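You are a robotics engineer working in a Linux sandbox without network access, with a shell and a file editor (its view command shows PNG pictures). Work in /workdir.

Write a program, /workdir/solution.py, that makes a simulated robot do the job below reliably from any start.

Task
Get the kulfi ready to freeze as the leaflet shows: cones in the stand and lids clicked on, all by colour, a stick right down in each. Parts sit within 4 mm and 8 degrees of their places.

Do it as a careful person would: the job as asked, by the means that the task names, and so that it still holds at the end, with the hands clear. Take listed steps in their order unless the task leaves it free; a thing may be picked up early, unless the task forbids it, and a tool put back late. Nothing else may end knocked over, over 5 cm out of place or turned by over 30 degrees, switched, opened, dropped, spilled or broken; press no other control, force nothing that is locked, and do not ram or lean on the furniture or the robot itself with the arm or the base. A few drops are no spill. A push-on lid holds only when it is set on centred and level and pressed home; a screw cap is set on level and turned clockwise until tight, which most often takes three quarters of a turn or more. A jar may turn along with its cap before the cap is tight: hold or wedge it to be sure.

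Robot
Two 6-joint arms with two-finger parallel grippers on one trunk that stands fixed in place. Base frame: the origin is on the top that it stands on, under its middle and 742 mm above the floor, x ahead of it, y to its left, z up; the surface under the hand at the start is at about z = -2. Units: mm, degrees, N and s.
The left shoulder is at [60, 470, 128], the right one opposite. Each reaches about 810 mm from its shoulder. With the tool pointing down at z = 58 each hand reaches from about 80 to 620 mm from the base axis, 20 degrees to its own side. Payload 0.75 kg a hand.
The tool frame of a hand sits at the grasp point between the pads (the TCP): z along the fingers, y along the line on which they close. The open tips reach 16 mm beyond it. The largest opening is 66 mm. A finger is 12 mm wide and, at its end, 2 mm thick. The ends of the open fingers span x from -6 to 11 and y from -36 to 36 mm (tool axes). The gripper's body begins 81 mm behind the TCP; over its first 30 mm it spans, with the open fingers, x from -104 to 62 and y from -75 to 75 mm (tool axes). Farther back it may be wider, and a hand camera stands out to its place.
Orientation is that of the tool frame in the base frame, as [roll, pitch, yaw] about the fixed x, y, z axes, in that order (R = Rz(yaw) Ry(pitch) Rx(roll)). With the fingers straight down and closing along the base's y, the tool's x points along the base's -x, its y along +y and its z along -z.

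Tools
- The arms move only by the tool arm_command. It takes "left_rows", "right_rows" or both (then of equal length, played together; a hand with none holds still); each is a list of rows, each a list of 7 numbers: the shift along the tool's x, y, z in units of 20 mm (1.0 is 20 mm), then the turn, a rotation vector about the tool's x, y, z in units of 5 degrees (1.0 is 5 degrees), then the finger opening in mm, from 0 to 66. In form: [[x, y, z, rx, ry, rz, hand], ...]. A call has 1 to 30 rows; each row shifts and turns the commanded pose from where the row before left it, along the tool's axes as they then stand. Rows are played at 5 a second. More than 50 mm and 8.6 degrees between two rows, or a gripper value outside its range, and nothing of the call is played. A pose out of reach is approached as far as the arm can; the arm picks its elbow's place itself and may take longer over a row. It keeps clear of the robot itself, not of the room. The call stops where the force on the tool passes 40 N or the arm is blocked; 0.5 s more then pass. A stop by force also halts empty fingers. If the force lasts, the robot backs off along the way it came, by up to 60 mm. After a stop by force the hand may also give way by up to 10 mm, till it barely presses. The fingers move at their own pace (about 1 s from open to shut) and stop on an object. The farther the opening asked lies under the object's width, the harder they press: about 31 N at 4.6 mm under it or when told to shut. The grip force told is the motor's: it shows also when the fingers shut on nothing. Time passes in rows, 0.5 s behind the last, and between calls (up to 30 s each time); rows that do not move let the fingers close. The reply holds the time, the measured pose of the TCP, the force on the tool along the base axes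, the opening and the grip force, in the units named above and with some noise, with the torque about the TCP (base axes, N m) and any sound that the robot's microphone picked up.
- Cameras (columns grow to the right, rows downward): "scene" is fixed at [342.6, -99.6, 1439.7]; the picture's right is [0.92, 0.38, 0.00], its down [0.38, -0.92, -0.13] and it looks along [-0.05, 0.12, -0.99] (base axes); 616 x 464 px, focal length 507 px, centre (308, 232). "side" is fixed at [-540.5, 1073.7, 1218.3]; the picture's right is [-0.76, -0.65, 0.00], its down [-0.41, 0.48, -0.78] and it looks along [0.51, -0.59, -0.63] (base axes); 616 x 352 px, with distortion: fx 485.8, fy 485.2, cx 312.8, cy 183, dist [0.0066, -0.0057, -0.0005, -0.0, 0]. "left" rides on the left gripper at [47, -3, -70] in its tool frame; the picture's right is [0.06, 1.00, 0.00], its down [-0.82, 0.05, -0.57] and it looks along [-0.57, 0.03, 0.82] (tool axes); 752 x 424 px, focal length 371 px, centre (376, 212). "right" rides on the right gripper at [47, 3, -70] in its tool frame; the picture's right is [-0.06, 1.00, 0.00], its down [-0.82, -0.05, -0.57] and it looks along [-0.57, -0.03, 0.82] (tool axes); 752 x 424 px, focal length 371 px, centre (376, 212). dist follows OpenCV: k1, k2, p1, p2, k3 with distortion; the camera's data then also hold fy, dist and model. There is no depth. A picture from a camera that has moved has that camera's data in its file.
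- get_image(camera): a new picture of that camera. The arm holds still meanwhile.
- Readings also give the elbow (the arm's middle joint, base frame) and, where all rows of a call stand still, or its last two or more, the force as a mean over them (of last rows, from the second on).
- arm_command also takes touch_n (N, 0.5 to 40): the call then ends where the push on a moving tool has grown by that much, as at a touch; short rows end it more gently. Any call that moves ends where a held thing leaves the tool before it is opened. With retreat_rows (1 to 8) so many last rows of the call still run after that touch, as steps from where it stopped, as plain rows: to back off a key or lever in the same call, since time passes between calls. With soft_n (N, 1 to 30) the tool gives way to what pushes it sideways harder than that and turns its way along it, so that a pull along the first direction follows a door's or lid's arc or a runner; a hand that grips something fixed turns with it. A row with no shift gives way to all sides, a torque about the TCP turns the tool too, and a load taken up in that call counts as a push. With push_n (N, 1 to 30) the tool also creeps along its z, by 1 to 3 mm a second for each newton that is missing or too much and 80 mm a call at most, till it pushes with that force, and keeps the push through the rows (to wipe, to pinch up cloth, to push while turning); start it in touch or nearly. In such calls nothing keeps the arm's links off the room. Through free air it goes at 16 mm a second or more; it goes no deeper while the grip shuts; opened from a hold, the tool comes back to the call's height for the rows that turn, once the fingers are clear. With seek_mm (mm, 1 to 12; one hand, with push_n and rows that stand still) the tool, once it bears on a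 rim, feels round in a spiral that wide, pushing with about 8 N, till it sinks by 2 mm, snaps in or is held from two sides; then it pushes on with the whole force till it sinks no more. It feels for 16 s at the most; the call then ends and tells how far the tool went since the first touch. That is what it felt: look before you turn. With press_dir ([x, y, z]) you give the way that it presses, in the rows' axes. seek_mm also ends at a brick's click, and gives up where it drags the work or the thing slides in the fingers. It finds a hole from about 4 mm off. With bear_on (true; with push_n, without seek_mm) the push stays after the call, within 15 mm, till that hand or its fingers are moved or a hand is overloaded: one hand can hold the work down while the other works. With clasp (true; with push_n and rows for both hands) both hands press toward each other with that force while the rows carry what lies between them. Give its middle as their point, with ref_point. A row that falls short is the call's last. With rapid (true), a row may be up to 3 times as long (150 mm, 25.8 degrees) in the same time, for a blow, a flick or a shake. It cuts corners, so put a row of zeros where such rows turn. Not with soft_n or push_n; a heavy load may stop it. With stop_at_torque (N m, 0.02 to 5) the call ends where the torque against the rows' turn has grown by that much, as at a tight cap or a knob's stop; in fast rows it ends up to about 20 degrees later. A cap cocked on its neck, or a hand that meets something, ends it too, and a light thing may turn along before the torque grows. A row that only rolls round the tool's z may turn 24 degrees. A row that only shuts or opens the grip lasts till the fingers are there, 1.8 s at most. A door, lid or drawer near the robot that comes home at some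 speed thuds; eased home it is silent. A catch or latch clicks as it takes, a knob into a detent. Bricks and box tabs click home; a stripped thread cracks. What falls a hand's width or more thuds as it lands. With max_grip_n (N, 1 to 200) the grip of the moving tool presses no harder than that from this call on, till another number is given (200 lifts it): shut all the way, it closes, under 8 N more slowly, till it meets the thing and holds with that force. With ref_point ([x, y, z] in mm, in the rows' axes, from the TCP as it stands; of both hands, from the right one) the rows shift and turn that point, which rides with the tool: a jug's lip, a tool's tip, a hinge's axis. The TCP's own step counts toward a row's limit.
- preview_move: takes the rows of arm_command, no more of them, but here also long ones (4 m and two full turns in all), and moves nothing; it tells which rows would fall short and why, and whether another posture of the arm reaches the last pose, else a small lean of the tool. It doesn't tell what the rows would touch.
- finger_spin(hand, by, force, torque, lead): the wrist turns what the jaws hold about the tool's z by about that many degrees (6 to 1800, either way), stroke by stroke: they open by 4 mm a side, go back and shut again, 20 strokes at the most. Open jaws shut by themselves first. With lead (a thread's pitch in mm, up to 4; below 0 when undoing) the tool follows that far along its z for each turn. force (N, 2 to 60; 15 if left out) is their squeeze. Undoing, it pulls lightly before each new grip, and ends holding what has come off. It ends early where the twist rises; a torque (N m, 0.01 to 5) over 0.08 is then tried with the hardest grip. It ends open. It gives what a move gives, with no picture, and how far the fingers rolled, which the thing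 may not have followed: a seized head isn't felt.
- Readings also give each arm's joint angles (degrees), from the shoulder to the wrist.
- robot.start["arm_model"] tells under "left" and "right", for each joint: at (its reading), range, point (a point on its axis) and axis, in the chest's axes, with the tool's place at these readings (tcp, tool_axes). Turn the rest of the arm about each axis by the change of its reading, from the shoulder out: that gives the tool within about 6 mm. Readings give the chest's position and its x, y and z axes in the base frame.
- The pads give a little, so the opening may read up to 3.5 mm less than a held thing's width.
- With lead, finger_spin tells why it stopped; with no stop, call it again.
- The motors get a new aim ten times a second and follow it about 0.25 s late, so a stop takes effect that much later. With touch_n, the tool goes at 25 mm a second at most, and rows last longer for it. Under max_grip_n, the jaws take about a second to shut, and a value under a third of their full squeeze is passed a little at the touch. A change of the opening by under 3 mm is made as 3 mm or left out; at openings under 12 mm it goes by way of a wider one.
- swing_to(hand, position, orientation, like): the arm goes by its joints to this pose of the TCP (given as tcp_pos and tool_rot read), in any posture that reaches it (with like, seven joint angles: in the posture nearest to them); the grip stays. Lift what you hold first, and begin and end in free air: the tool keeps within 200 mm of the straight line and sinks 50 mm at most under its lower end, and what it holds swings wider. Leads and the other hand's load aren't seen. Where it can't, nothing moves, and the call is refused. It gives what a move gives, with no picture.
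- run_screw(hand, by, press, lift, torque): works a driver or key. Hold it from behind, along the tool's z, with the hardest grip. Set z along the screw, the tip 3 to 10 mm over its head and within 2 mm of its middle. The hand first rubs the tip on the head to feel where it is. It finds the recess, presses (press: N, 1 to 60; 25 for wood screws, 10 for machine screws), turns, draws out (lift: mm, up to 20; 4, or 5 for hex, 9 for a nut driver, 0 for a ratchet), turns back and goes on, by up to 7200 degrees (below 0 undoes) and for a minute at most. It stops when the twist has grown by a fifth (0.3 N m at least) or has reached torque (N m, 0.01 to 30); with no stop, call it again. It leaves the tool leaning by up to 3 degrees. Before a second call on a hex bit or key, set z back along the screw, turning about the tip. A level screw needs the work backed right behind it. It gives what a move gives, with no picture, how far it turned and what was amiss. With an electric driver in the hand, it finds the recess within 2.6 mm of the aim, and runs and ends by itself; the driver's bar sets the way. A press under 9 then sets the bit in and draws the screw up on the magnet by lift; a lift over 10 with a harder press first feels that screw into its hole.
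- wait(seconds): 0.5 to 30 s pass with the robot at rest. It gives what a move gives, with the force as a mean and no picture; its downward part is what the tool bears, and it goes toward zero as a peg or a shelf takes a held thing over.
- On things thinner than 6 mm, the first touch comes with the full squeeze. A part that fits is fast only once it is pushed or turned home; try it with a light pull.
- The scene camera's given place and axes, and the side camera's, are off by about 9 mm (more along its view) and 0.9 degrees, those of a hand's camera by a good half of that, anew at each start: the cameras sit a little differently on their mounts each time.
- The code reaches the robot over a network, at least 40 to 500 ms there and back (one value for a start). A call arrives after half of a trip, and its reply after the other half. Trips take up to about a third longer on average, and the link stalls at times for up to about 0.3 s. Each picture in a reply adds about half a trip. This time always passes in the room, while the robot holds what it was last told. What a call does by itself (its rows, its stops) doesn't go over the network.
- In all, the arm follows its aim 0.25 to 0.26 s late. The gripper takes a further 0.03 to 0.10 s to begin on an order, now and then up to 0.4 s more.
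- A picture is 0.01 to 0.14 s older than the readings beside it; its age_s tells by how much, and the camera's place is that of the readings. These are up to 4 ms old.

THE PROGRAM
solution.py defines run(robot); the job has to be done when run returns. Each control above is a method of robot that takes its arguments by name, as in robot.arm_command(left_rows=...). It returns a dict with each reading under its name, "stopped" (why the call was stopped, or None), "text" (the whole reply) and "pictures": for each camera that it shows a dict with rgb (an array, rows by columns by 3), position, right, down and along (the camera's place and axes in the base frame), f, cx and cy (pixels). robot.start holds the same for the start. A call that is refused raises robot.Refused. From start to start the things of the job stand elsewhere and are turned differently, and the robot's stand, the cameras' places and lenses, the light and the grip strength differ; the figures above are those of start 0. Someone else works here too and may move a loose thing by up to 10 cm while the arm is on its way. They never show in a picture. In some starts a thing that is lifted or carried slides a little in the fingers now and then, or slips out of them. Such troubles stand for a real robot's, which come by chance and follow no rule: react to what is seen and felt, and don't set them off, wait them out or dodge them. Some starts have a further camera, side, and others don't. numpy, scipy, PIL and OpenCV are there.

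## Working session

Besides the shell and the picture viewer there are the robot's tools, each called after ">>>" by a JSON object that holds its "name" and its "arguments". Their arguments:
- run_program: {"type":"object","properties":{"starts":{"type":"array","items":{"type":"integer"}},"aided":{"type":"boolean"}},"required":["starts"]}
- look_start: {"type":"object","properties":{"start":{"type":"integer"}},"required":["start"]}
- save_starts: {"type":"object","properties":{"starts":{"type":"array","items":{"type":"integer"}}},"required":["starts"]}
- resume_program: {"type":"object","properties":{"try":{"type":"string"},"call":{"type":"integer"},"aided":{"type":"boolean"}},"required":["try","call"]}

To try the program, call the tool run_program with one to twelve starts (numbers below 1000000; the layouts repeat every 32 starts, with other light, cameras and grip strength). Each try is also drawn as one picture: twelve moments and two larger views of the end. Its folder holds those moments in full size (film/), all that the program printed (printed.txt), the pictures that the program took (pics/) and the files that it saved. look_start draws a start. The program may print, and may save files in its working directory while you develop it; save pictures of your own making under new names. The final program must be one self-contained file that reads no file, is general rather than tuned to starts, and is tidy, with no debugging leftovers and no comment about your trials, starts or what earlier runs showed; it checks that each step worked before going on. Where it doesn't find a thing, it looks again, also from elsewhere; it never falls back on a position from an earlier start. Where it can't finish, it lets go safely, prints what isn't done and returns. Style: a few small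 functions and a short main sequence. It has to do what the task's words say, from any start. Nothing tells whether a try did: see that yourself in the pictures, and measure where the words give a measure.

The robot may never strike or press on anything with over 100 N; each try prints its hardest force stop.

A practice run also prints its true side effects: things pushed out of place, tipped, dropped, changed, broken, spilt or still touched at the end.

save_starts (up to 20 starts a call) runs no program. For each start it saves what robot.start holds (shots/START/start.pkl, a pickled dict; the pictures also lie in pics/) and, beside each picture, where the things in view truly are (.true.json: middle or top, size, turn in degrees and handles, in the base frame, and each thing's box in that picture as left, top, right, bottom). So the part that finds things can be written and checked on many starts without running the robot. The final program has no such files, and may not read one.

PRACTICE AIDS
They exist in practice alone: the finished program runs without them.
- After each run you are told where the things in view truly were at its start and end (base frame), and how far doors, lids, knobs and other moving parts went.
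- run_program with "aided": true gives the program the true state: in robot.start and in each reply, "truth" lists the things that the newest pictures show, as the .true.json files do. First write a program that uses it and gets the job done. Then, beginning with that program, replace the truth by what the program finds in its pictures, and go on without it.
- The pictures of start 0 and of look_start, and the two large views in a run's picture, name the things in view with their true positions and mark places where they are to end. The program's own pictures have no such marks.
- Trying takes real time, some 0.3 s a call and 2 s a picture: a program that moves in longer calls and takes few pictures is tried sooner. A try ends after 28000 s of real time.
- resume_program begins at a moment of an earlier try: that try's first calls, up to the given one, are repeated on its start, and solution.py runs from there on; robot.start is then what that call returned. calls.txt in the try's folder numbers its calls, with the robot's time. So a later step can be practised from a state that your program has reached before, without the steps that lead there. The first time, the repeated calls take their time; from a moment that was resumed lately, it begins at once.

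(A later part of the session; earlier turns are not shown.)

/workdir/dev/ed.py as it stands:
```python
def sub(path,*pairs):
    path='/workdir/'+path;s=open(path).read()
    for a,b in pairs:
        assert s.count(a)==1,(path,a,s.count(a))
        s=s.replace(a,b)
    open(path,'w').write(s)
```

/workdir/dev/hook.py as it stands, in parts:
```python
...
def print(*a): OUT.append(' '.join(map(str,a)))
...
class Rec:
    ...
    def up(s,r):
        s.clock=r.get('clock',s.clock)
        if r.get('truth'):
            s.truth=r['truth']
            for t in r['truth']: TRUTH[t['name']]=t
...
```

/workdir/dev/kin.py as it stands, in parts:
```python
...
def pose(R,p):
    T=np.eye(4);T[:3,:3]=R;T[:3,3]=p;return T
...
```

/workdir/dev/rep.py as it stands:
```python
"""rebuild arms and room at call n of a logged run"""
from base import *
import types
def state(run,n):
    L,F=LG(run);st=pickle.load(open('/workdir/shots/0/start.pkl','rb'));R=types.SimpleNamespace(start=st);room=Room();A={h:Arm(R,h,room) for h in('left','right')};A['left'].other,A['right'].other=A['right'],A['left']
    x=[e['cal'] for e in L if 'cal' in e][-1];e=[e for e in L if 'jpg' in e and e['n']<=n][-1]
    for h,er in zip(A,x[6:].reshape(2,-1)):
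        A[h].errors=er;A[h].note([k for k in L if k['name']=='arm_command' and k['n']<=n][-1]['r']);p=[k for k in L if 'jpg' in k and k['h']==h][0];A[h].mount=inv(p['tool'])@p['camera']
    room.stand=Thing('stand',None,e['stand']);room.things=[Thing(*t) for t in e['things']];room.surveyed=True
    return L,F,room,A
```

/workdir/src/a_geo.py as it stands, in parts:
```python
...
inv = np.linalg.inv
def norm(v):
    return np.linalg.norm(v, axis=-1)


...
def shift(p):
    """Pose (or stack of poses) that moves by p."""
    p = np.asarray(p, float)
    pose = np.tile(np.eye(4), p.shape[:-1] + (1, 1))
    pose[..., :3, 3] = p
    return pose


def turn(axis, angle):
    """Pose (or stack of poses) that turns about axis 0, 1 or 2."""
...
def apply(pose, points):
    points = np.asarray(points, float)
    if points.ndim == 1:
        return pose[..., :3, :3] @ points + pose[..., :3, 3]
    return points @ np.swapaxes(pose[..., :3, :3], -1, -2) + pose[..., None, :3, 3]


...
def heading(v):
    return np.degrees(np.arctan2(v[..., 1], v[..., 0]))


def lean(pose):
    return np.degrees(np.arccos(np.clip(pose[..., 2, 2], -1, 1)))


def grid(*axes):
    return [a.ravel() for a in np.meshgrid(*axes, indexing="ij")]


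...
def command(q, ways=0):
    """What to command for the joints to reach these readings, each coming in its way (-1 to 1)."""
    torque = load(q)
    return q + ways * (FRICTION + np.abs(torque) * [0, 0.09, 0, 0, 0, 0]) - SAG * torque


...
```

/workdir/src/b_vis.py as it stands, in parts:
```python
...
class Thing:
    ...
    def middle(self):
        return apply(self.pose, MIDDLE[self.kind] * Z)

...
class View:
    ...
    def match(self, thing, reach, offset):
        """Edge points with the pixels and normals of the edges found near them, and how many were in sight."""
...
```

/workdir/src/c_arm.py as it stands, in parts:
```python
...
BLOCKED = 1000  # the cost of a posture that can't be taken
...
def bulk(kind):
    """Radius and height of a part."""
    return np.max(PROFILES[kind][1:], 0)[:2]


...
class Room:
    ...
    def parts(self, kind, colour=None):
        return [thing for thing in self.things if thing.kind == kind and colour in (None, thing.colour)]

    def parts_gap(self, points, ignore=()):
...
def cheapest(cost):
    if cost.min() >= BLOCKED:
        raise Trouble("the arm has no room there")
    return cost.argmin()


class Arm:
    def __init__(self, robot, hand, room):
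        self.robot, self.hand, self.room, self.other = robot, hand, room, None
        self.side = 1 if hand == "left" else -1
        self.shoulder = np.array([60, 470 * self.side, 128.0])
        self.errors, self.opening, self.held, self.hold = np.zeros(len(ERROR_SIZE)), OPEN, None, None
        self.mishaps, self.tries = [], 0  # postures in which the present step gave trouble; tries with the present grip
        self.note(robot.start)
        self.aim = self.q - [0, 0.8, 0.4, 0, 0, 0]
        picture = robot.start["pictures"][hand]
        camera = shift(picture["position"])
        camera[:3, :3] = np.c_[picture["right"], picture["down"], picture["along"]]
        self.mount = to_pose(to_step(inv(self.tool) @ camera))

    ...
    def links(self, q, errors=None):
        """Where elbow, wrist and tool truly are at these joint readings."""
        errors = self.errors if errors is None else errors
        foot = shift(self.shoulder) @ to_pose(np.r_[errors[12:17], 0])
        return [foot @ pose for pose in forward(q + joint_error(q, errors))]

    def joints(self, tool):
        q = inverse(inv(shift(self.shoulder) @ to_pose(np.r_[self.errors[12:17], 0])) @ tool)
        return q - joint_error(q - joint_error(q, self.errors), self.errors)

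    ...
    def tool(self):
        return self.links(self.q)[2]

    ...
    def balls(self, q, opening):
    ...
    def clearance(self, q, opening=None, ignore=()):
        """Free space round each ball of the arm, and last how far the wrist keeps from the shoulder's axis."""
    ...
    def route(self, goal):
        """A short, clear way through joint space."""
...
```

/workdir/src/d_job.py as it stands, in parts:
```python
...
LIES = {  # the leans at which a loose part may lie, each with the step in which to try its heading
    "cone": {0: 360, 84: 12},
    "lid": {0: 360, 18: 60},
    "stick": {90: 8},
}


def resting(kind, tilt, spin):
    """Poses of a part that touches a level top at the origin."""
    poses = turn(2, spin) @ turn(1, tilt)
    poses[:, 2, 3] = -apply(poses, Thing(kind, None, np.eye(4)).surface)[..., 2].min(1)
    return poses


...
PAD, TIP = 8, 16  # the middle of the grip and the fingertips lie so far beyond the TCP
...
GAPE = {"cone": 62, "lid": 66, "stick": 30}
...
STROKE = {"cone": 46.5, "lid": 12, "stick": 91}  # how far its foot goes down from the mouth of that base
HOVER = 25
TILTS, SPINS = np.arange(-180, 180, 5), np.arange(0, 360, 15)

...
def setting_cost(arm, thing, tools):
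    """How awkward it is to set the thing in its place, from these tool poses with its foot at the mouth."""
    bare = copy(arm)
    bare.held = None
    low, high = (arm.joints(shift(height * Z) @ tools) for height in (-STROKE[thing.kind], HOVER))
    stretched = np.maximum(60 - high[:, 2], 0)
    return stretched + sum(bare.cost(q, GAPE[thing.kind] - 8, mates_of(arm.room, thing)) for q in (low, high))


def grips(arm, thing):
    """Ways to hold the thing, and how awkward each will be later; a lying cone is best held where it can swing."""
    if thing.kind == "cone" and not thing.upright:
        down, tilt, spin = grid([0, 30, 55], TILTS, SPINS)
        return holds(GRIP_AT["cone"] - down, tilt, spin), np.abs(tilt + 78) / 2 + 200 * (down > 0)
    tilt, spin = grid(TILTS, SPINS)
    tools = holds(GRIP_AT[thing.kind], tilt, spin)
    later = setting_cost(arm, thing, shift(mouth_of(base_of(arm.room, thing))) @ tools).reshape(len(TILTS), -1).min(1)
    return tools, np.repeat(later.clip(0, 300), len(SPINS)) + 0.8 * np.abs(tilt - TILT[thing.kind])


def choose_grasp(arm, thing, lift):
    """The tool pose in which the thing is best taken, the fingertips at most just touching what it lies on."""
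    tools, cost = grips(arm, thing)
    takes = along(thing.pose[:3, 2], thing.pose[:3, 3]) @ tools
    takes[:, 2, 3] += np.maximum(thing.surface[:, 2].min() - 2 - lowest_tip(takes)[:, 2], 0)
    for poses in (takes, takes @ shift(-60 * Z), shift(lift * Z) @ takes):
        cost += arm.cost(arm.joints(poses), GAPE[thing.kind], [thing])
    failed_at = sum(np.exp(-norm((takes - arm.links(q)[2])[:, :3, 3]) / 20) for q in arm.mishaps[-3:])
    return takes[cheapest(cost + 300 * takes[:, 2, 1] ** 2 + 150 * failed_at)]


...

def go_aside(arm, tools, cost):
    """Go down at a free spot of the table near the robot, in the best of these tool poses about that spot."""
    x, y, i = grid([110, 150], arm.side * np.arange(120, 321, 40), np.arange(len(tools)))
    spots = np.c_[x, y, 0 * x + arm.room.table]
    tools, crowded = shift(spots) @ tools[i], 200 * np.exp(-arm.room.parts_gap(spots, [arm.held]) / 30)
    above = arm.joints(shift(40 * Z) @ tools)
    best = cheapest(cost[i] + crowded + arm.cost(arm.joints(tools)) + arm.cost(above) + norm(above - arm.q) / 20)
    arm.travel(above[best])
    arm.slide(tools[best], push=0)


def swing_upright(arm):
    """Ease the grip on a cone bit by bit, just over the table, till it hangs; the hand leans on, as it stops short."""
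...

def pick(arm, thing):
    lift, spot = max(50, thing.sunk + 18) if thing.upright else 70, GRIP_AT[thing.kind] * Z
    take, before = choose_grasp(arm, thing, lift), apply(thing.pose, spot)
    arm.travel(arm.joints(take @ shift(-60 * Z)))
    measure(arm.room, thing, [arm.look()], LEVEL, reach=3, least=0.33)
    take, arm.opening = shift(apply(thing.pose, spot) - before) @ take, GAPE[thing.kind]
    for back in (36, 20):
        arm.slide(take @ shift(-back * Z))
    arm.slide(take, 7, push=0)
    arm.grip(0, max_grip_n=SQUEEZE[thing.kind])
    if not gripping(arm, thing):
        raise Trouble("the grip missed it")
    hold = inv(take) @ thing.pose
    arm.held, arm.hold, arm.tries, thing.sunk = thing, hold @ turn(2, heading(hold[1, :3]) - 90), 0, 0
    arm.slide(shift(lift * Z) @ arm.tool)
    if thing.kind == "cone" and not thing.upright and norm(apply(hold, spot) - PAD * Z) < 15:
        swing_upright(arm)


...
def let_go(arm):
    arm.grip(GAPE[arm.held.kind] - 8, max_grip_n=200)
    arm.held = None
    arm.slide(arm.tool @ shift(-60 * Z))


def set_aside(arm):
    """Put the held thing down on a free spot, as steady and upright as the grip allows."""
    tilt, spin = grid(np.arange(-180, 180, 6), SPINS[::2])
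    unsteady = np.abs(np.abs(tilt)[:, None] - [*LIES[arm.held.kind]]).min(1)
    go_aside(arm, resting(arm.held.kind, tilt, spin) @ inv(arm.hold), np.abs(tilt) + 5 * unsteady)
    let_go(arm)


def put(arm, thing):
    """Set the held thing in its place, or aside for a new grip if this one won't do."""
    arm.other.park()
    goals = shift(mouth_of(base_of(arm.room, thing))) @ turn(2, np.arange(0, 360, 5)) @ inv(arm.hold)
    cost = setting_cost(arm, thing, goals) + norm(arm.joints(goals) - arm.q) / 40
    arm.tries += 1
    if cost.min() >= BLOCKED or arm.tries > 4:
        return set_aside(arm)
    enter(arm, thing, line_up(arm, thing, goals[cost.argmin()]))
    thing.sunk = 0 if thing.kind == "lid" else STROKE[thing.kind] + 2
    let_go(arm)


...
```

View /tmp/m.png

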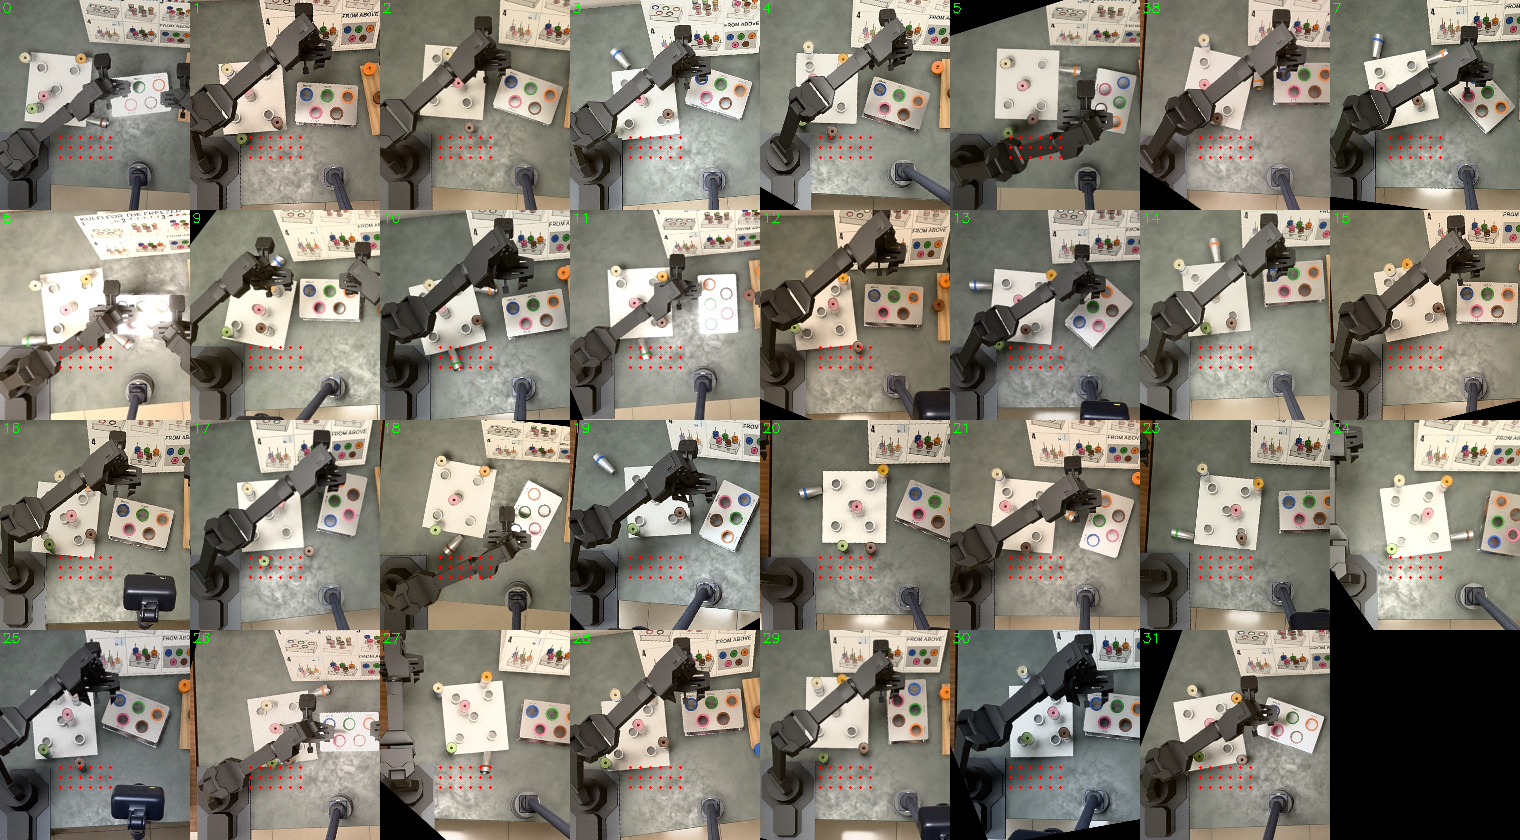

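```bash
cd /workdir && rm -rf src_old && cp -r src src_old && cd dev && python - <<'E'
from ed import sub
import re
s=open('/workdir/src/d_job.py').read()
a=s.index('def go_aside');b=s.index('def pick(')
s=s[:a]+s[b:]
open('/workdir/src/d_job.py','w').write(s)
sub('src/d_job.py',
('''    "cone": {0: 360, 84: 12},
    "lid": {0: 360, 18: 60},
    "stick": {90: 8},
}
''','''    "cone": {0: 360, 20: 60, 84: 12},
    "lid": {0: 360, 18: 60},
    "stick": {90: 8},
}
STEADY = {"cone": [0, 84], "lid": [0], "stick": [90]}  # those of them at which it needs no prop
'''),
('''HOVER = 25
''','''HOVER, STEEPEST = 25, 58  # how high a part waits over the mouth, and how far the hand that sets it may lean
'''),
('''    stretched = np.maximum(60 - high[:, 2], 0)
    return stretched + sum(''','''    strained = np.maximum(60 - high[:, 2], 0) + BLOCKED * (180 - lean(tools) > STEEPEST)
    return strained + sum('''),
('''a lying cone is best held where it can swing."""''','''a lying cone is held so that it can be stood up."""'''),
('''np.abs(tilt + 78) / 2 + 200 * (down > 0)''','''np.abs(tilt).clip(35, 65) + 120 * (np.abs(tilt) > STEEPEST) + 2 * down'''),
('''    arm.held, arm.hold, arm.tries, thing.sunk = thing, hold @ turn(2, heading(hold[1, :3]) - 90), 0, 0
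    arm.slide(shift(lift * Z) @ arm.tool)
    if thing.kind == "cone" and not thing.upright and norm(apply(hold, spot) - PAD * Z) < 15:
        swing_upright(arm)
''','''    arm.held, arm.hold, thing.sunk = thing, hold @ turn(2, heading(hold[1, :3]) - 90), 0
    arm.tries = 0 if thing.kind == "cone" and not thing.upright else 4
    arm.slide(shift(lift * Z) @ arm.tool)
'''),
('''    """Put the held thing down on a free spot, as steady and upright as the grip allows."""
    tilt, spin = grid(np.arange(-180, 180, 6), SPINS[::2])
    unsteady = np.abs(np.abs(tilt)[:, None] - [*LIES[arm.held.kind]]).min(1)
    go_aside(arm, resting(arm.held.kind, tilt, spin) @ inv(arm.hold), np.abs(tilt) + 5 * unsteady)
    let_go(arm)
''','''    """Put the held thing on a free spot near the robot: upright if the grip allows, else with its top to the robot."""
    room, thing, (tilt, spin) = arm.room, arm.held, grid(np.arange(-90, 91, 6), SPINS)
    poses, spots = resting(thing.kind, tilt, spin), np.c_[*grid([65, 100], arm.side * np.arange(120, 281, 40), room.table - 1)]
    unsteady = np.abs(np.abs(tilt)[:, None] - STEADY[thing.kind]).min(1)
    crowded = 200 * np.exp(-room.parts_gap(spots, [thing]) / 30)
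    cost = np.add.outer(crowded, np.abs(tilt) * (2 + poses[:, 0, 2]) + 10 * unsteady).ravel()
    poses[:, :2, 3] -= poses[:, :2, 2] * bulk(thing.kind)[1] / 4
    tools = (shift(spots)[:, None] @ poses @ inv(arm.hold)).reshape(-1, 4, 4)
    above = arm.joints(shift(40 * Z) @ tools)
    cost += sum(arm.cost(q, GAPE[thing.kind]) for q in (arm.joints(tools), above)) + norm(above - arm.q) / 20
    best = cheapest(cost + 300 * (180 - lean(tools) > STEEPEST))
    arm.travel(above[best])
    arm.slide(shift(10 * Z) @ tools[best])
    arm.slide(tools[best], 4, push=0)
    let_go(arm)
'''),
('''    arm.tries += 1
    if cost.min() >= BLOCKED or arm.tries > 4:
        return set_aside(arm)
''','''    if cost.min() >= BLOCKED or not arm.tries:
        return set_aside(arm)
    arm.tries -= 1
'''))
sub('src/c_arm.py',('tries with the present grip','tries left with the present grip'))
E
cat > ly.py <<'E'
from rep import *
import re
for f in sorted(glob.glob('/workdir/runs/01[4567]_*/out.txt')):
    run=f.split('/')[-2]
    for l in open(f):
        m=re.match(r'\[(\d+) \d+s\] cone (\w+) (\d+) \[(.*)\]',l)
        if not(m and 70<int(m[3])<100 and float(m[4].split()[2])<40): continue
        L,F,room,A=state(run,int(m[1])+7);t=room.parts('cone',m[2])[0];arm=min(A.values(),key=lambda a:norm(a.shoulder-t.middle));arm.other.q=np.array([-10*arm.other.side,-12,75,0,90,0.])
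        print(run,m[2],t.middle.round(),round(heading(t.pose[:3,2])),end=' ')
        for k in range(3):
            try:
                arm.width=66;arm.held=None
                take=choose_grasp(arm,t,70);hold=inv(take)@t.pose;q=arm.joints(take)
                print('| take',round(180-lean(take)),'rel',round(np.degrees(np.arctan2(hold[0,2],-hold[2,2]))),'at',round(apply(inv(hold),8*Z)[2]),np.int32(q[2:5]),'gap',round(arm.clearance(q[None],62,[t]).min()),end=' ')
                arm.q=arm.joints(shift(70*Z)@take);arm.held,arm.hold=t,hold@turn(2,heading(hold[1,:3])-90);arm.width=39
                def travel(q): arm.route(q);arm.q=q
                def slide(tool,*a,**k):
                    arm.q=arm.joints(tool)
                    if arm.held: t.pose=tool@arm.hold;arm.last=arm.q,arm.clearance(arm.q[None])[0,:38].min()
                arm.travel,arm.slide,arm.grip=travel,slide,lambda *a,**k:0
                set_aside(arm);print('set',round(lean(t.pose)),np.int32(t.pose[:2,3]),np.int32(arm.last[0][2:5]),round(arm.last[1]),end=' ')
                if t.upright: break
            except Trouble as e: print('TROUBLE',e,end='');break
        print()
E
OMP_NUM_THREADS=1 timeout 550 python ly.py
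```

```text
015_start0 brown [217. 138.  15.] -102 Traceback (most recent call last):
  File "/workdir/dev/ly.py", line 13, in <module>
    take=choose_grasp(arm,t,70);hold=inv(take)@t.pose;q=arm.joints(take)
  File "/workdir/src/d_job.py", line 214, in choose_grasp
    cost += arm.cost(arm.joints(poses), GAPE[thing.kind], [thing])
numpy._core._exceptions._UFuncOutputCastingError: Cannot cast ufunc 'add' output from dtype('float64') to dtype('int64') with casting rule 'same_kind'
```

```bash
cd /workdir/dev && python - <<'E'
from ed import sub
sub('src/d_job.py',('''    for poses in (takes, takes @ shift(-60 * Z), shift(lift * Z) @ takes):
        cost += arm.cost(arm.joints(poses), GAPE[thing.kind], [thing])
''','''    stages = takes, takes @ shift(-60 * Z), shift(lift * Z) @ takes
    cost = cost + sum(arm.cost(arm.joints(poses), GAPE[thing.kind], [thing]) for poses in stages)
'''))
E
OMP_NUM_THREADS=1 timeout 550 python ly.py
```

```text
015_start0 brown [217. 138.  15.] -102 | take 29 rel -55 at 42 [99 19 82] gap 12 set 0 [ 65 160] [102 -26  97] 21 
015_start10 orange [379. 113.   9.] -99 | take 29 rel 55 at 72 [59 19 93] gap 7 set 0 [100 280] [116   0  99] 30 
015_start10 blue [ 80. 252.   9.] -158 | take 43 rel 40 at 72 [132  31  70] gap 19 set 0 [100 280] [122   0  88] 66 
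015_start10 blue [206. 105.   6.] -158 | take 33 rel 55 at 72 [115  44  50] gap 2 set 0 [100 280] [116   0  99] 30 
015_start11 green [105. 232.   8.] -159 | take 39 rel 45 at 72 [131  32  65] gap 20 set 0 [ 65 280] [121   0  92] 54 
015_start11 green [261. 292.  19.] 71 | take 44 rel 40 at 72 [141 -55  56] gap 26 set 0 [ 65 280] [123   0  88] 66 
015_start11 green [260. 293.  22.] 71 | take 44 rel 40 at 72 [141 -54  57] gap 29 set 0 [ 65 280] [123   0  88] 66 
015_start11 green [260. 294.  19.] 71 | take 44 rel 40 at 72 [141 -54  56] gap 26 set 0 [ 65 280] [123   0  88] 66 
015_start11 green [260. 293.  21.] 71 | take 44 rel 40 at 72 [141 -55  57] gap 27 set 0 [ 65 280] [123   0  88] 66 
015_start13 blue [401. 443.  17.] 90 | take 43 rel 40 at 72 [117 -42  66] gap 21 set 0 [100 280] [122   1  89] 66 
015_start5 orange [421.  44.  15.] -97 | take 1 rel -85 at 72 [53  0 76] gap 19 set 84 [ 86 160] [125  -1  48] 23 | take 39 rel 45 at 72 [118  35  69] gap 22 set 0 [ 65 280] [120   0  93] 54 
015_start7 orange [479.  87.   8.] -74 | take 26 rel -105 at 72 [86  0 35] gap 9 set 84 [ 86 160] [127 -29  51] 23 | take 39 rel 45 at 72 [118  33  70] gap 22 set 0 [ 65 280] [121  -1  93] 54 
015_start7 green [228. 435.   8.] 93 | take 44 rel 50 at 72 [140 -29  72] gap 7 set 0 [ 65 280] [119  -1  97] 42 
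015_start7 blue [535. 351.   9.] -10 | take 29 rel -55 at 42 [ 53  -3 105] gap 19 set 0 [100 160] [ 98 -30  98] 21 
015_start8 brown [176.  49.  13.] -125 | take 27 rel -55 at 72 [77 14 85] gap 14 set 0 [ 65 200] [110 -32  95] 51 
015_start8 green [191. 444.  10.] 94 | take 29 rel -110 at 17 [140   5  65] gap 8 set 84 [ 86 120] [115 -32  58] 17 | take 49 rel 35 at 72 [107  39  77] gap 10 set 0 [ 65 280] [125  -2  85] 71 
015_start8 green [191. 444.   9.] 93 | take 26 rel -105 at 17 [142   4  63] gap 7 set 84 [ 86 120] [116 -27  55] 17 | take 49 rel 35 at 72 [107  39  77] gap 10 set 0 [ 65 280] [125  -2  85] 71 
015_start8 green [191. 442.  11.] 92 | take 26 rel -105 at 17 [142   3  63] gap 7 set 84 [ 86 120] [116 -27  55] 17 | take 49 rel 35 at 72 [107  39  77] gap 10 set 0 [ 65 280] [125  -2  85] 71 
015_start8 green [191. 444.  11.] 92 | take 26 rel 105 at 17 [142   4  63] gap 6 set 84 [121 200] [130 -26  54] 17 | take 39 rel 45 at 72 [130  35  64] gap 22 set 0 [ 65 280] [121  -2  92] 54 
015_start8 green [192. 443.  12.] 93 | take 29 rel -110 at 17 [140   6  66] gap 8 set 84 [ 86 120] [115 -32  58] 17 | take 49 rel 35 at 72 [107  39  77] gap 10 set 0 [ 65 280] [125  -2  85] 71 
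015_start8 green [191. 443.  12.] 93 | take 25 rel -105 at 17 [142   3  63] gap 7 set 84 [ 86 120] [116 -27  55] 17 | take 49 rel 35 at 72 [107  39  77] gap 10 set 0 [ 65 280] [125  -2  85] 71 
015_start8 green [191. 446.  10.] 93 | take 30 rel 110 at 17 [140   6  65] gap 7 set 84 [121 200] [129 -30  57] 17 | take 39 rel 45 at 72 [130  35  64] gap 22 set 0 [ 65 280] [121  -2  92] 54 
015_start8 green [190. 443.  12.] 92 | take 26 rel 105 at 17 [142   4  63] gap 6 set 84 [121 200] [130 -26  54] 17 | take 39 rel 45 at 72 [130  35  64] gap 22 set 0 [ 65 280] [121  -2  92] 54 
015_start9 blue [501. 214.  16.] -47 | take 28 rel 55 at 17 [58  8 99] gap 9 set 84 [ 86 160] [125  34  56] 17 | take 39 rel 45 at 72 [118  36  69] gap 22 set 0 [100 280] [120   0  93] 54 
016_start10 orange [378. 113.  10.] -100 | take 29 rel 55 at 72 [59 19 93] gap 7 set 0 [ 65 120] [130  67  61] 30 
016_start10 green [ 81. 252.  10.] -158 | take 40 rel 45 at 72 [133  30  67] gap 22 set 0 [ 65 280] [121   1  92] 54 
016_start14 orange [544. 268.   9.] 11 | take 32 rel -55 at 42 [ 52 -21  93] gap 8 set 0 [ 65 120] [ 92 -30  95] 21 
016_start17 orange [490.  62.  16.] -62 | take 27 rel -105 at 72 [76 10 41] gap 8 set 84 [121 120] [117 -26  56] 23 | take 46 rel 40 at 72 [120  49  65] gap 15 set 0 [ 65 120] [103 -33  83] 54 
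016_start19 blue [522. 425.  12.] 45 | take 34 rel -50 at 72 [ 60 -19  97] gap 20 set 0 [ 65 160] [102 -27  95] 60 
016_start19 orange [415.   9.  12.] -107 | take 11 rel 95 at 72 [50 -7 73] gap 20 set 84 [ 86 160] [126 -12  49] 23 | take 39 rel 45 at 72 [117  38  70] gap 22 set 0 [100 279] [119   1  94] 54 
016_start3 blue [508. 388.   7.] 43 | take 39 rel 45 at 72 [ 62 -22  99] gap 21 set 0 [100 280] [119   1  94] 54 
016_start5 orange [420.  44.  15.] -97 | take 1 rel -85 at 72 [53  0 76] gap 19 set 84 [ 86 160] [125  -1  48] 23 | take 39 rel 45 at 72 [118  35  69] gap 22 set 0 [ 65 280] [120   0  93] 54 
016_start8 brown [177.  47.   9.] -124 | take 29 rel 55 at 72 [74 15 87] gap 12 set 0 [ 65 280] [117  -1  99] 30 
016_start8 green [190. 445.  10.] 93 | take 26 rel -105 at 17 [142   4  63] gap 6 set 84 [ 86 120] [116 -27  55] 17 | take 49 rel 35 at 72 [107  39  77] gap 10 set 0 [ 65 280] [125  -2  85] 71 
016_start8 green [183. 301.  21.] 63 | take 33 rel 45 at 72 [145 -38  58] gap 21 set 0 [100 280] [120   2  92] 54 
017_start16 brown [144.  57.  17.] 135 | take 44 rel 40 at 72 [129  84  32] gap 19 set 0 [100 199] [104   0  96] 58 
017_start17 orange [489.  62.  17.] -62 | take 27 rel -105 at 72 [76 10 41] gap 8 set 84 [121 120] [116 -26  56] 23 | take 46 rel 40 at 72 [119  49  65] gap 15 set 0 [ 64 120] [103 -33  84] 54 
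017_start17 orange [179.  98.  17.] 87 | take 29 rel 55 at 72 [130 -41  21] gap 21 set 0 [ 65 120] [ 99 -41  94] 30 
017_start17 orange [ 72. 139.  16.] -179 | take 45 rel 50 at 72 [117  41  70] gap 13 set 0 [ 65 120] [100 -39  90] 42 
017_start18 brown [195. 268.  10.] 132 | take 9 rel 75 at 72 [146   0  36] gap 22 set 84 [121 160] [126  10  50] 23 | take 39 rel 45 at 72 [121  37  66] gap 22 set 0 [ 65 280] [121   0  93] 54 
017_start20 blue [410. 399.  16.] 104 | take 39 rel 45 at 72 [125 -57  52] gap 22 set 0 [100 280] [121   0  94] 54 
017_start20 blue [191.  88.  15.] -94 | take 34 rel -50 at 72 [74  4 98] gap 21 set 0 [ 65 200] [113  23  92] 42 
017_start21 orange [314.  54.   8.] -132 | take 34 rel 50 at 17 [76 32 78] gap 14 set 84 [ 86 160] [124  39  58] 17 | take 39 rel 45 at 72 [118  37  68] gap 22 set 0 [ 65 280] [121   2  91] 54 
017_start23 green [241. 410.   9.] 78 | take 45 rel 40 at 72 [140 -34  69] gap 14 set 0 [ 65 280] [123   0  89] 66 
017_start24 brown [234.   9.  11.] -83 | take 5 rel -90 at 72 [84 -2 58] gap 21 set 84 [ 86 160] [126  -9  47] 23 | take 39 rel 45 at 72 [118  34  69] gap 22 set 0 [ 65 199] [104 -14  97] 50 
017_start26 orange [465.  54.   9.] -76 | take 12 rel -95 at 72 [58 -8 64] gap 11 set 84 [ 86 160] [126 -16  47] 23 | take 39 rel 45 at 72 [118  34  68] gap 22 set 0 [ 65 280] [121  -1  92] 47 
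017_start27 brown [144. 159.  11.] 171 | take 40 rel 45 at 72 [131  57  52] gap 21 set 0 [ 65 240] [112  -2  96] 54 
```

```bash
cd /workdir && for f in runs/016_*/out.txt runs/017_*/out.txt; do awk -v f=$(basename $(dirname $f)) '/^\[/{h=$3" "$4" "$5} /^   E/{print f,h,$0}' $f; done | grep -E " (cone|lid) .*\] \[ ?-?(3[89]|4[0-9]|5[0-9])\.[0-9] " | cut -c1-130; grep -A12 "583 .*lid brown" runs/017_start24/out.txt | cut -c1-170; grep -A16 "220 .*cone green" runs/017_start28/out.txt | cut -c1-170;grep -A14 "371 .*lid blue" runs/017_start28/out.txt | cut -c1-170; head -3 runs/017_start24/out.txt
```

```text
016_start14 cone orange 0    E [-59.  42.  53.  -0.  39.   4.] hold [ 0.4 -0.3  7.9] [-45.5  -0. ] 38.4
016_start15 cone orange 0    E [-63.  37.  58.   1.  45.  -3.] hold [ 2.6 -0.   8.2] [-40.6   0.4] 39.9
016_start5 cone blue 0    E [-62.  40.  54.  -2.  41.   4.] hold [-0.2  0.2 10.6] [-43.1   0.2] 38.2
017_start18 cone brown 84    E [-63.  32.  67.  -3.  40.   1.] hold [3.2 0.  9.1] [-43.5  -0.2] 38.6
017_start20 cone orange 0    E [-67.  41.  53.  -1.  42.  -3.] hold [-2.  -0.1  7.6] [-45.7   0.1] 38.4
017_start23 cone orange 0    E [-67.  47.  46.   2.  37.  -3.] hold [-1.6 -0.1  8.9] [-52.3  -0.1] 38.3
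017_start23 cone brown 0    E [-70.  36.  60.  -0.  44.  -0.] hold [ 0.4 -0.   8.4] [-40.4  -0.1] 38.9
017_start23 lid blue 24    E [42. 34. 69. 41. 83. 79.] hold [-0.6  0.3  8.8] [41.4 -0.5] 45.5
017_start24 cone brown 0    E [-69.  39.  56.   4.  40.  -4.] hold [-0.3  0.1  6.8] [-46.2  -1.2] 39.8
017_start28 cone orange 0    E [-58.  37.  59.   0.  43.   4.] hold [-0.5  0.1  6.3] [-41.4  -1.1] 39.0
[583 1263s] lid brown 0 [ 315. -270.   14.]
   M locate lid [585, 587] 0.87 [-0.1  0.1  0.6] z -44.0 d[ 1.   0.5 -0. ] tilt 0/1.3 br
   M pick lid [590] 0.85 [0.2 0.1 0.3] z -43.6 d[ 0.8  0.3 -0.4] tilt 0/1.2 br miss[-0.9 -1.1 -1. ]
   M line_up cone [597, 599] 0.73 [0.3 0.3 0.1] z -47.7 d[-0.4  0.1  0.2] tilt 0/0.6 br
   M measure_hold lid [601] 0.81 [-0.3  0.8 -0.9] z 60.6 d[0.3 0.9 1.4] tilt 1/1.7 br
   E [ 49.   5. 104.   6.  62. 120.] hold [ 0.7 -0.1  9.1] [8.6 0.8] 46.4
     20:0.6,19.7 12:1.0,12.4 6:1.4,5.1 3:0.7,3.4 2:0.4,2.1 -6:0.4,-4.1 -12:0.4,-10.6
   M locate lid [612, 614] 0.87 [-0.1  1.8  5.4] z 30.4 d[-0.  -0.5 -1.3] tilt 10/8.1 br
fit_part: it isn't in its place yet
[620 1329s] lid brown 8 [ 304. -160.   89.]
   M locate lid [624, 626] 0.84 [ 0.4 -0.4 -1.9] z 28.6 d[-0.5 -0.1  0.6] tilt 10/9.8 br
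   M pick lid [628] 0.71 [-0.8 -0.6  0.6] z 29.2 d[ 0.4  0.5 -0.1] tilt 10/9.8 br miss[-0.7 -0.9 -1.8]
   M line_up cone [635, 637] 0.69 [ 0.3 -1.1  0.4] z -47.3 d[ 0.5  1.2 -0.2] tilt 0/0.2 br
[220 564s] cone green 0 [168. 386.  73.]
   M locate cone [223, 225] 0.78 [0.6 0.1 1.1] z -44.1 d[-1.4  0.8  0.6] tilt 0/0.9 gr
   M pick cone [228] 0.6 [-0.   0.1  0.5] z -43.6 d[-1.3  0.8  0.1] tilt 0/0.9 gr miss[-1.8 -0.7 -0. ]
   M line_up ring [235, 237] 0.91 [-0.   0.1 -0.1] z -0.1 lean 0.0
   M measure_hold cone [239] 0.86 [-0.   0.3 -1.5] z 26.1 d[ 0.5 -2.2  1.5] tilt 1/4.1 gr
   E [ -52.   33.   59.  -11.   65. -148.] hold [-0.8 -0.   9.2] [29.2 -0. ] 40.1
     20:2.7,18.9 12:1.1,9.0 6:0.7,3.5 3:1.2,4.1 2:0.9,-0.5 2:0.9,2.4 2:1.8,3.2 2:1.0,1.5 2:1.4,5.4 2:1.1,-0.3 -10:1.6,-10.1 -25:2.3,-26.4 -38:2.1,-39.4 -47:1.5,-46.9
   M locate cone [258, 260] 0.84 [-0.  -0.9  0.8] z -46.0 d[ 1.1  0.1 -0.4] tilt 4/3.6 gr
fit_part: it isn't in its place yet
[266 663s] cone green 4 [395. -13.  72.]
   M locate cone [269, 271] 0.84 [ 0.8  0.3 -1.6] z -47.6 d[-0.  -0.1  1.2] tilt 4/3.5 gr
   M pick cone [273] 0.74 [-0.1  0.5  0.3] z -47.3 d[ 0.2 -0.4  0.9] tilt 4/3.8 gr miss[-1.   0.1 -0.5]
   M line_up ring [280, 282] 0.89 [ 0.4  0.4 -0.3] z -0.4 lean 0.3
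   M measure_hold cone [284] 0.92 [0.1 0.1 1.6] z 26.9 d[ 0.4 -0.9  1.6] tilt 1/0.8 gr
   E [ 52.  31.  62.   6.  66. -27.] hold [-0.7 -0.1  6.5] [-20.9   0.6] 38.2
     20:0.5,21.7 12:1.2,10.2 6:0.3,7.1 3:1.1,0.9 2:1.8,3.4 2:2.2,3.8 2:1.1,2.7 2:1.4,0.8 2:0.5,1.0 -10:0.8,-11.3 -25:1.4,-26.8 -38:0.6,-40.0 -47:0.6,-47.9
   M locate cone [301, 303] 0.86 [-0.2 -1.   0.7] z -48.0 d[-0.1  0.5  1.5] tilt 0/0.5 gr
[371 855s] lid blue 21 [ 220. -203.   12.]
   M locate lid [374, 376] 0.83 [-0.3  1.   1. ] z -45.4 d[-0.6  0.6  0.1] tilt 21/21.2 bl
   M pick lid [379] 0.89 [ 0.4 -0.4  0.4] z -45.0 d[-1.   1.  -0.2] tilt 21/21.2 bl miss[-0.3 -1.  -0.6]
   M line_up cone [386, 388] 0.81 [-0.1  0.3  0.2] z -47.3 d[-0.2  0.4  0.8] tilt 0/0.4 bl
   M measure_hold lid [390] 0.84 [-0.5 -0.6 -0.8] z 60.4 d[1.2 0.1 1.6] tilt 0/0.4 bl
   E [ 56.  39.  56.   9.  55. 154.] hold [-1.  -0.3  8.4] [30.4 -0.1] 45.5
     20:0.8,21.5 12:1.0,9.9 6:0.7,4.8 3:0.9,1.5 2:0.4,4.8 -6:1.1,-5.7 -12:2.6,-5.2
fit_part: it is caught on its way in
[402 922s] lid blue 1 [390.  66. 144.]
   M line_up cone [406, 408] 0.78 [-1.8  0.  -0.3] z -47.7 d[0.5 0.5 1.2] tilt 0/0.5 bl
   M measure_hold lid [410] 0.86 [-0.1  0.   0.9] z 61.5 d[0.6 0.3 0.5] tilt 0/0.3 bl
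   E [  63.   39.   55.  -15.   55. -155.] hold [-0.6 -0.4  7.6] [30.5 -0.1] 46.7
     20:1.1,21.4 12:0.4,10.7 6:1.7,2.8 3:0.6,1.8 -6:0.8,-7.3 -12:1.4,-11.4
   M locate lid [422, 424] 0.8 [1.6 0.4 2.9] z 26.9 d[ 0.4  0.4 -0.9] tilt 0/0.3 bl
   P l 18:1.3,18.4 10:0.4,8.1 5:1.1,3.8 -2:0.5,-0.2 -2F12:0.5,-0.6 -2F20:1.3,-1.6* -2:0.4,-1.2 40:0.3,40.9 lean 0
calibrate: the right arm finds no clear way
[112 278s] cal 28 [0.17 0.3  0.2  0.15 0.13 0.06] [0.58 0.76 1.14]
[142 375s] found cone bl0.74/bl or0.73/or gr0.79/gr pi0.72/pi br0.55/br
```

```bash
cd /workdir/dev && cat > /tmp/a.py <<'E'
import sys;sys.path.insert(0,'/workdir/dev')
from rep import *
L,F,room,A=state('017_start17',314);arm=A['left']
for e in L:
    if e['n'] in (305,312,314,321,328,330,332) and 'aims' in e:
        a=np.array(e['aims']);room.things=[t for t in room.things if (t.kind,t.colour)!=('cone','orange')]
        b=arm.balls(a,38);g=arm.clearance(a,38)
        print(e['n'],len(a),e['q0'].round(),e['q'].round(),a[-1].round(),'mingap',g.min().round(),np.unravel_index(g.argmin(),g.shape),'low',(b[...,2]-b[...,3]).min().round(),'tcp',e['tool'][:3,3].round(),'wrist',arm.links(e['q'])[1][:3,3].round())
        if e['n']==314: print(a[::3].round(),e['r']['text'][:300])
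E
python /tmp/a.py; python show.py 017_start17 313 329 331 345 347 501 s.7 plain
```

```text
305 43 [ -74.    2.  105.   -4.   72. -135.] [ -0.  57.  28. -66.  98.  89.] [  1.  63.  31. -67.  94.  95.] mingap 31.0 (np.int64(35), np.int64(1)) low 84.0 tcp [623. 287. 180.] wrist [642. 465. 268.]
312 6 [ -0.  57.  28. -65.  98.  89.] [  1.  44.  58. -68.  85. 103.] [  2.  44.  58. -68.  85. 103.] mingap 30.0 (np.int64(0), np.int64(1)) low 133.0 tcp [610. 299. 165.] wrist [604. 482. 245.]
314 18 [  1.  44.  58. -68.  85. 103.] [  4. -13. 141. -78.  76. 135.] [  3. -12. 149. -73.  74. 135.] mingap 43.0 (np.int64(0), np.int64(1)) low 104.0 tcp [311. 299. 184.] wrist [286. 485. 251.]
[[  1.  41.  58. -69.  85. 103.]
 [  2.  32.  72. -69.  87. 105.]
 [  2.  16.  96. -70.  84. 114.]
 [  3.   2. 117. -72.  81. 123.]
 [  4. -10. 135. -73.  78. 131.]
 [  3. -12. 148. -73.  74. 134.]] clock: 704.2
left_tcp_pos: [313.7, 296.7, 187.3]
left_tool_rot: [154.9, 70.0, 71.7]
left_force: [-5.0, -1.3, -0.7]
left_wrist_torque: [-0.2, -0.1, 0.21]
left_grip_width: 37.5
left_grasp_force: 28.3
left_joint angles: [-3.7, -12.9, 0.0, 140.9, 78.1, 75.6, -134.6]
left_elbow: [50.9, 468.9, 433.9]
righ
321 16 [  4. -19. 134. -75.  79. 122.] [  2.  39.  64. -69.  83. 102.] [  3.  42.  65. -69.  81. 104.] mingap 56.0 (np.int64(12), np.int64(0)) low 111.0 tcp [601. 309. 174.] wrist [587. 492. 253.]
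328 6 [  2.  39.  64. -69.  83. 102.] [  4.  32.  81. -72.  75. 111.] [  5.  31.  82. -72.  75. 111.] mingap 52.0 (np.int64(0), np.int64(0)) low 128.0 tcp [579. 325. 155.] wrist [543. 505. 235.]
330 18 [  4.  32.  81. -72.  75. 111.] [-15. -26. 156. -86.  56. 121.] [-14. -28. 156. -85.  57. 120.] mingap 29.0 (np.int64(16), np.int64(47)) low 129.0 tcp [241. 254. 152.] wrist [207. 433. 236.]
332 17 [-15. -26. 156. -86.  56. 121.] [-41.  30.  85. -82.  35.  96.] [-42.  30.  84. -83.  35.  97.] mingap 35.0 (np.int64(0), np.int64(47)) low 125.0 tcp [445. -22. 147.] wrist [414. 156. 232.]
```

View /tmp/m.png

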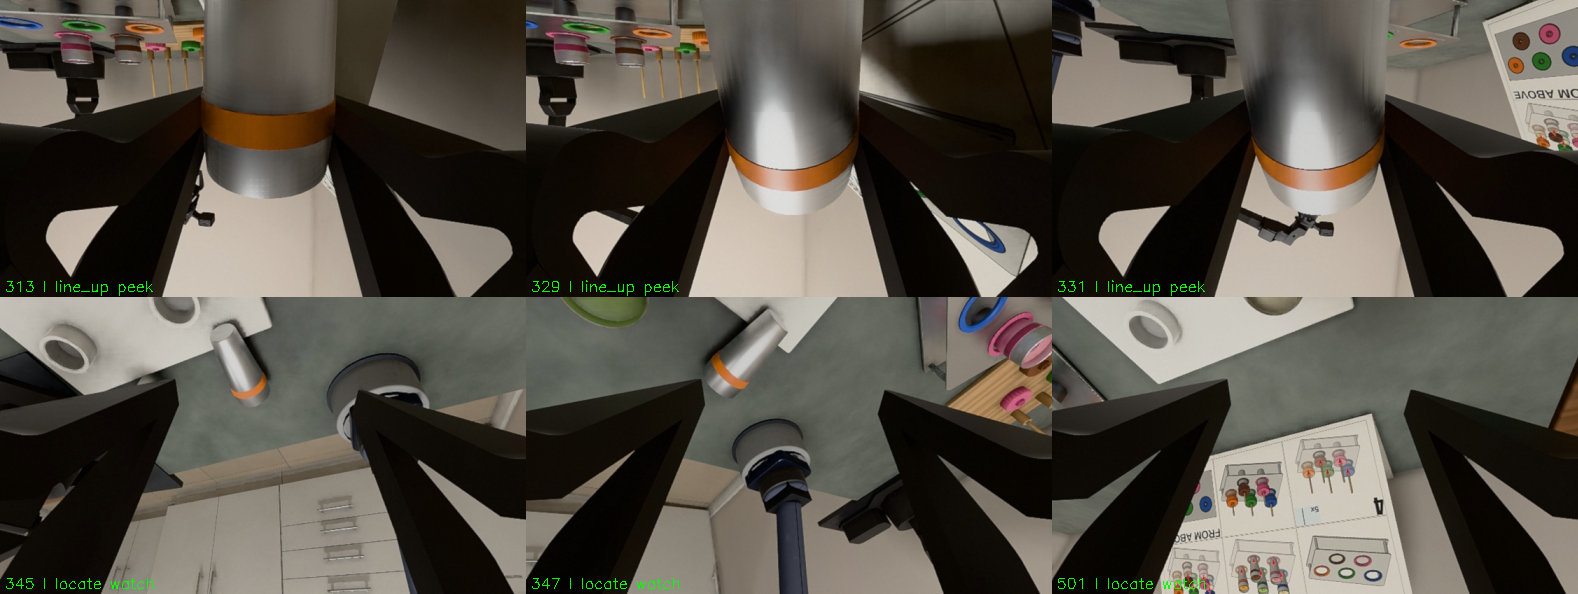

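```bash
cd /workdir/dev && cat > /tmp/a.py <<'E'
import sys;sys.path.insert(0,'/workdir/dev')
from rep import *
L,F,room,A=state('017_start17',313);arm=A['left'];t=room.parts('cone','orange')[0];arm.held,arm.hold=t,inv(arm.tool)@t.pose
print(room.parts('cone','blue')[0].pose[:3,3],room.table)
for e in L:
    if e['n']==314:
        a=np.array(e['aims']);q=a.copy();w=np.sign(a[-1]-a[0])
        for _ in range(4): q=q+a-command(q,w)
        g=arm.clearance(q,38);p=arm.links(q)[2]@arm.hold
        print(np.c_[p[:,:3,3],lean(p),g.min(1),g.argmin(1)].round()[::2]);print(e['r']['text'][-420:])
last={}
for e in L:
    for x in e['r'].get('truth') or []:
        if x['name'] in('blue kulfi cone','green kulfi cone') and e['n']<520 and last.get(x['name'])!=x['centre']: last[x['name']]=x['centre'];print(e['n'],x['name'],x['centre'],x['tilt'])
print([e['n'] for e in L if 'jpg' in e and 200<e['n']<360 and any(x['name']=='blue kulfi cone' for x in e['r']['truth'])],[e['n'] for e in L if 'jpg' in e and 200<e['n']<360 and any(x['name']=='green kulfi cone' for x in e['r']['truth'])])
E
python /tmp/a.py
```

```text
[403.47 321.29   8.39] -1.0847201123838772
[[613. 294.  87.   3.  34.  40.]
 [584. 295.  99.   1.  35.  40.]
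 [532. 294. 114.   2.  40.  40.]
 [483. 295. 125.   3.  57.  60.]
 [432. 296. 127.   4.  33.  60.]
 [381. 296. 122.   6.  29.  55.]
 [332. 296. 109.   7.  43.  50.]
 [287. 295.  72.   2.  80.  50.]
 [263. 296.  55.   0.  63.  24.]]
0, 74.5, 0.1, 90.4, 0.0]
right_elbow: [57.9, -470.1, 433.9]
left joints allow a turn about the tool's z of: [40.0, -310.0]
chest position: [-0.1, -0.0, 128.1]
chest axes: [[1.0, 0.0, 0.0], [0.0, 1.0, 0.0], [0.0, 0.0, 1.0]]
stops so far: 2, the hardest at 56 N
stopped in row 17 (left hand): the force on the tool passed its limit at 56 N (the readings are from after the stop); the commanded pose is now the measured one
1 blue kulfi cone [401.0, 318.0, 50.0] 0
1 green kulfi cone [133.0, 256.0, 40.0] 0
314 blue kulfi cone [326.0, 308.0, 50.0] 0
314 green kulfi cone [97.0, 252.0, 40.0] 0
316 blue kulfi cone [316.0, 316.0, 52.0] 20
316 green kulfi cone [94.0, 252.0, 40.0] 0
317 blue kulfi cone [316.0, 316.0, 51.0] 20
319 blue kulfi cone [316.0, 317.0, 51.0] 21
321 green kulfi cone [93.0, 252.0, 40.0] 0
475 green kulfi cone [93.0, 251.0, 40.0] 0
476 green kulfi cone [94.0, 251.0, 89.0] 0
477 green kulfi cone [419.0, 104.0, 148.0] 1
478 green kulfi cone [420.0, 104.0, 149.0] 1
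480 green kulfi cone [249.0, -16.0, 150.0] 0
482 green kulfi cone [366.0, -13.0, 120.0] 0
484 green kulfi cone [366.0, -12.0, 114.0] 0
485 green kulfi cone [367.0, -11.0, 104.0] 0
486 green kulfi cone [367.0, -12.0, 101.0] 0
487 green kulfi cone [367.0, -12.0, 99.0] 0
488 green kulfi cone [367.0, -11.0, 85.0] 0
489 green kulfi cone [367.0, -11.0, 71.0] 0
490 green kulfi cone [367.0, -11.0, 58.0] 0
491 green kulfi cone [367.0, -11.0, 48.0] 0
492 green kulfi cone [367.0, -11.0, 47.0] 0
[202, 204, 206, 223, 225, 228, 230, 232, 249, 251, 253, 255, 257, 259, 261, 263, 272, 274, 277, 287, 292, 297, 302, 313, 329, 331, 333, 345, 347, 349, 351, 353, 355, 357, 359] [202, 204, 206, 223, 225, 228, 230, 232, 249, 251, 253, 255, 257, 259, 261, 263, 272, 274, 277, 287, 292, 297, 302, 313, 329, 331, 333, 345, 347, 349, 351, 353, 355, 357, 359]
```

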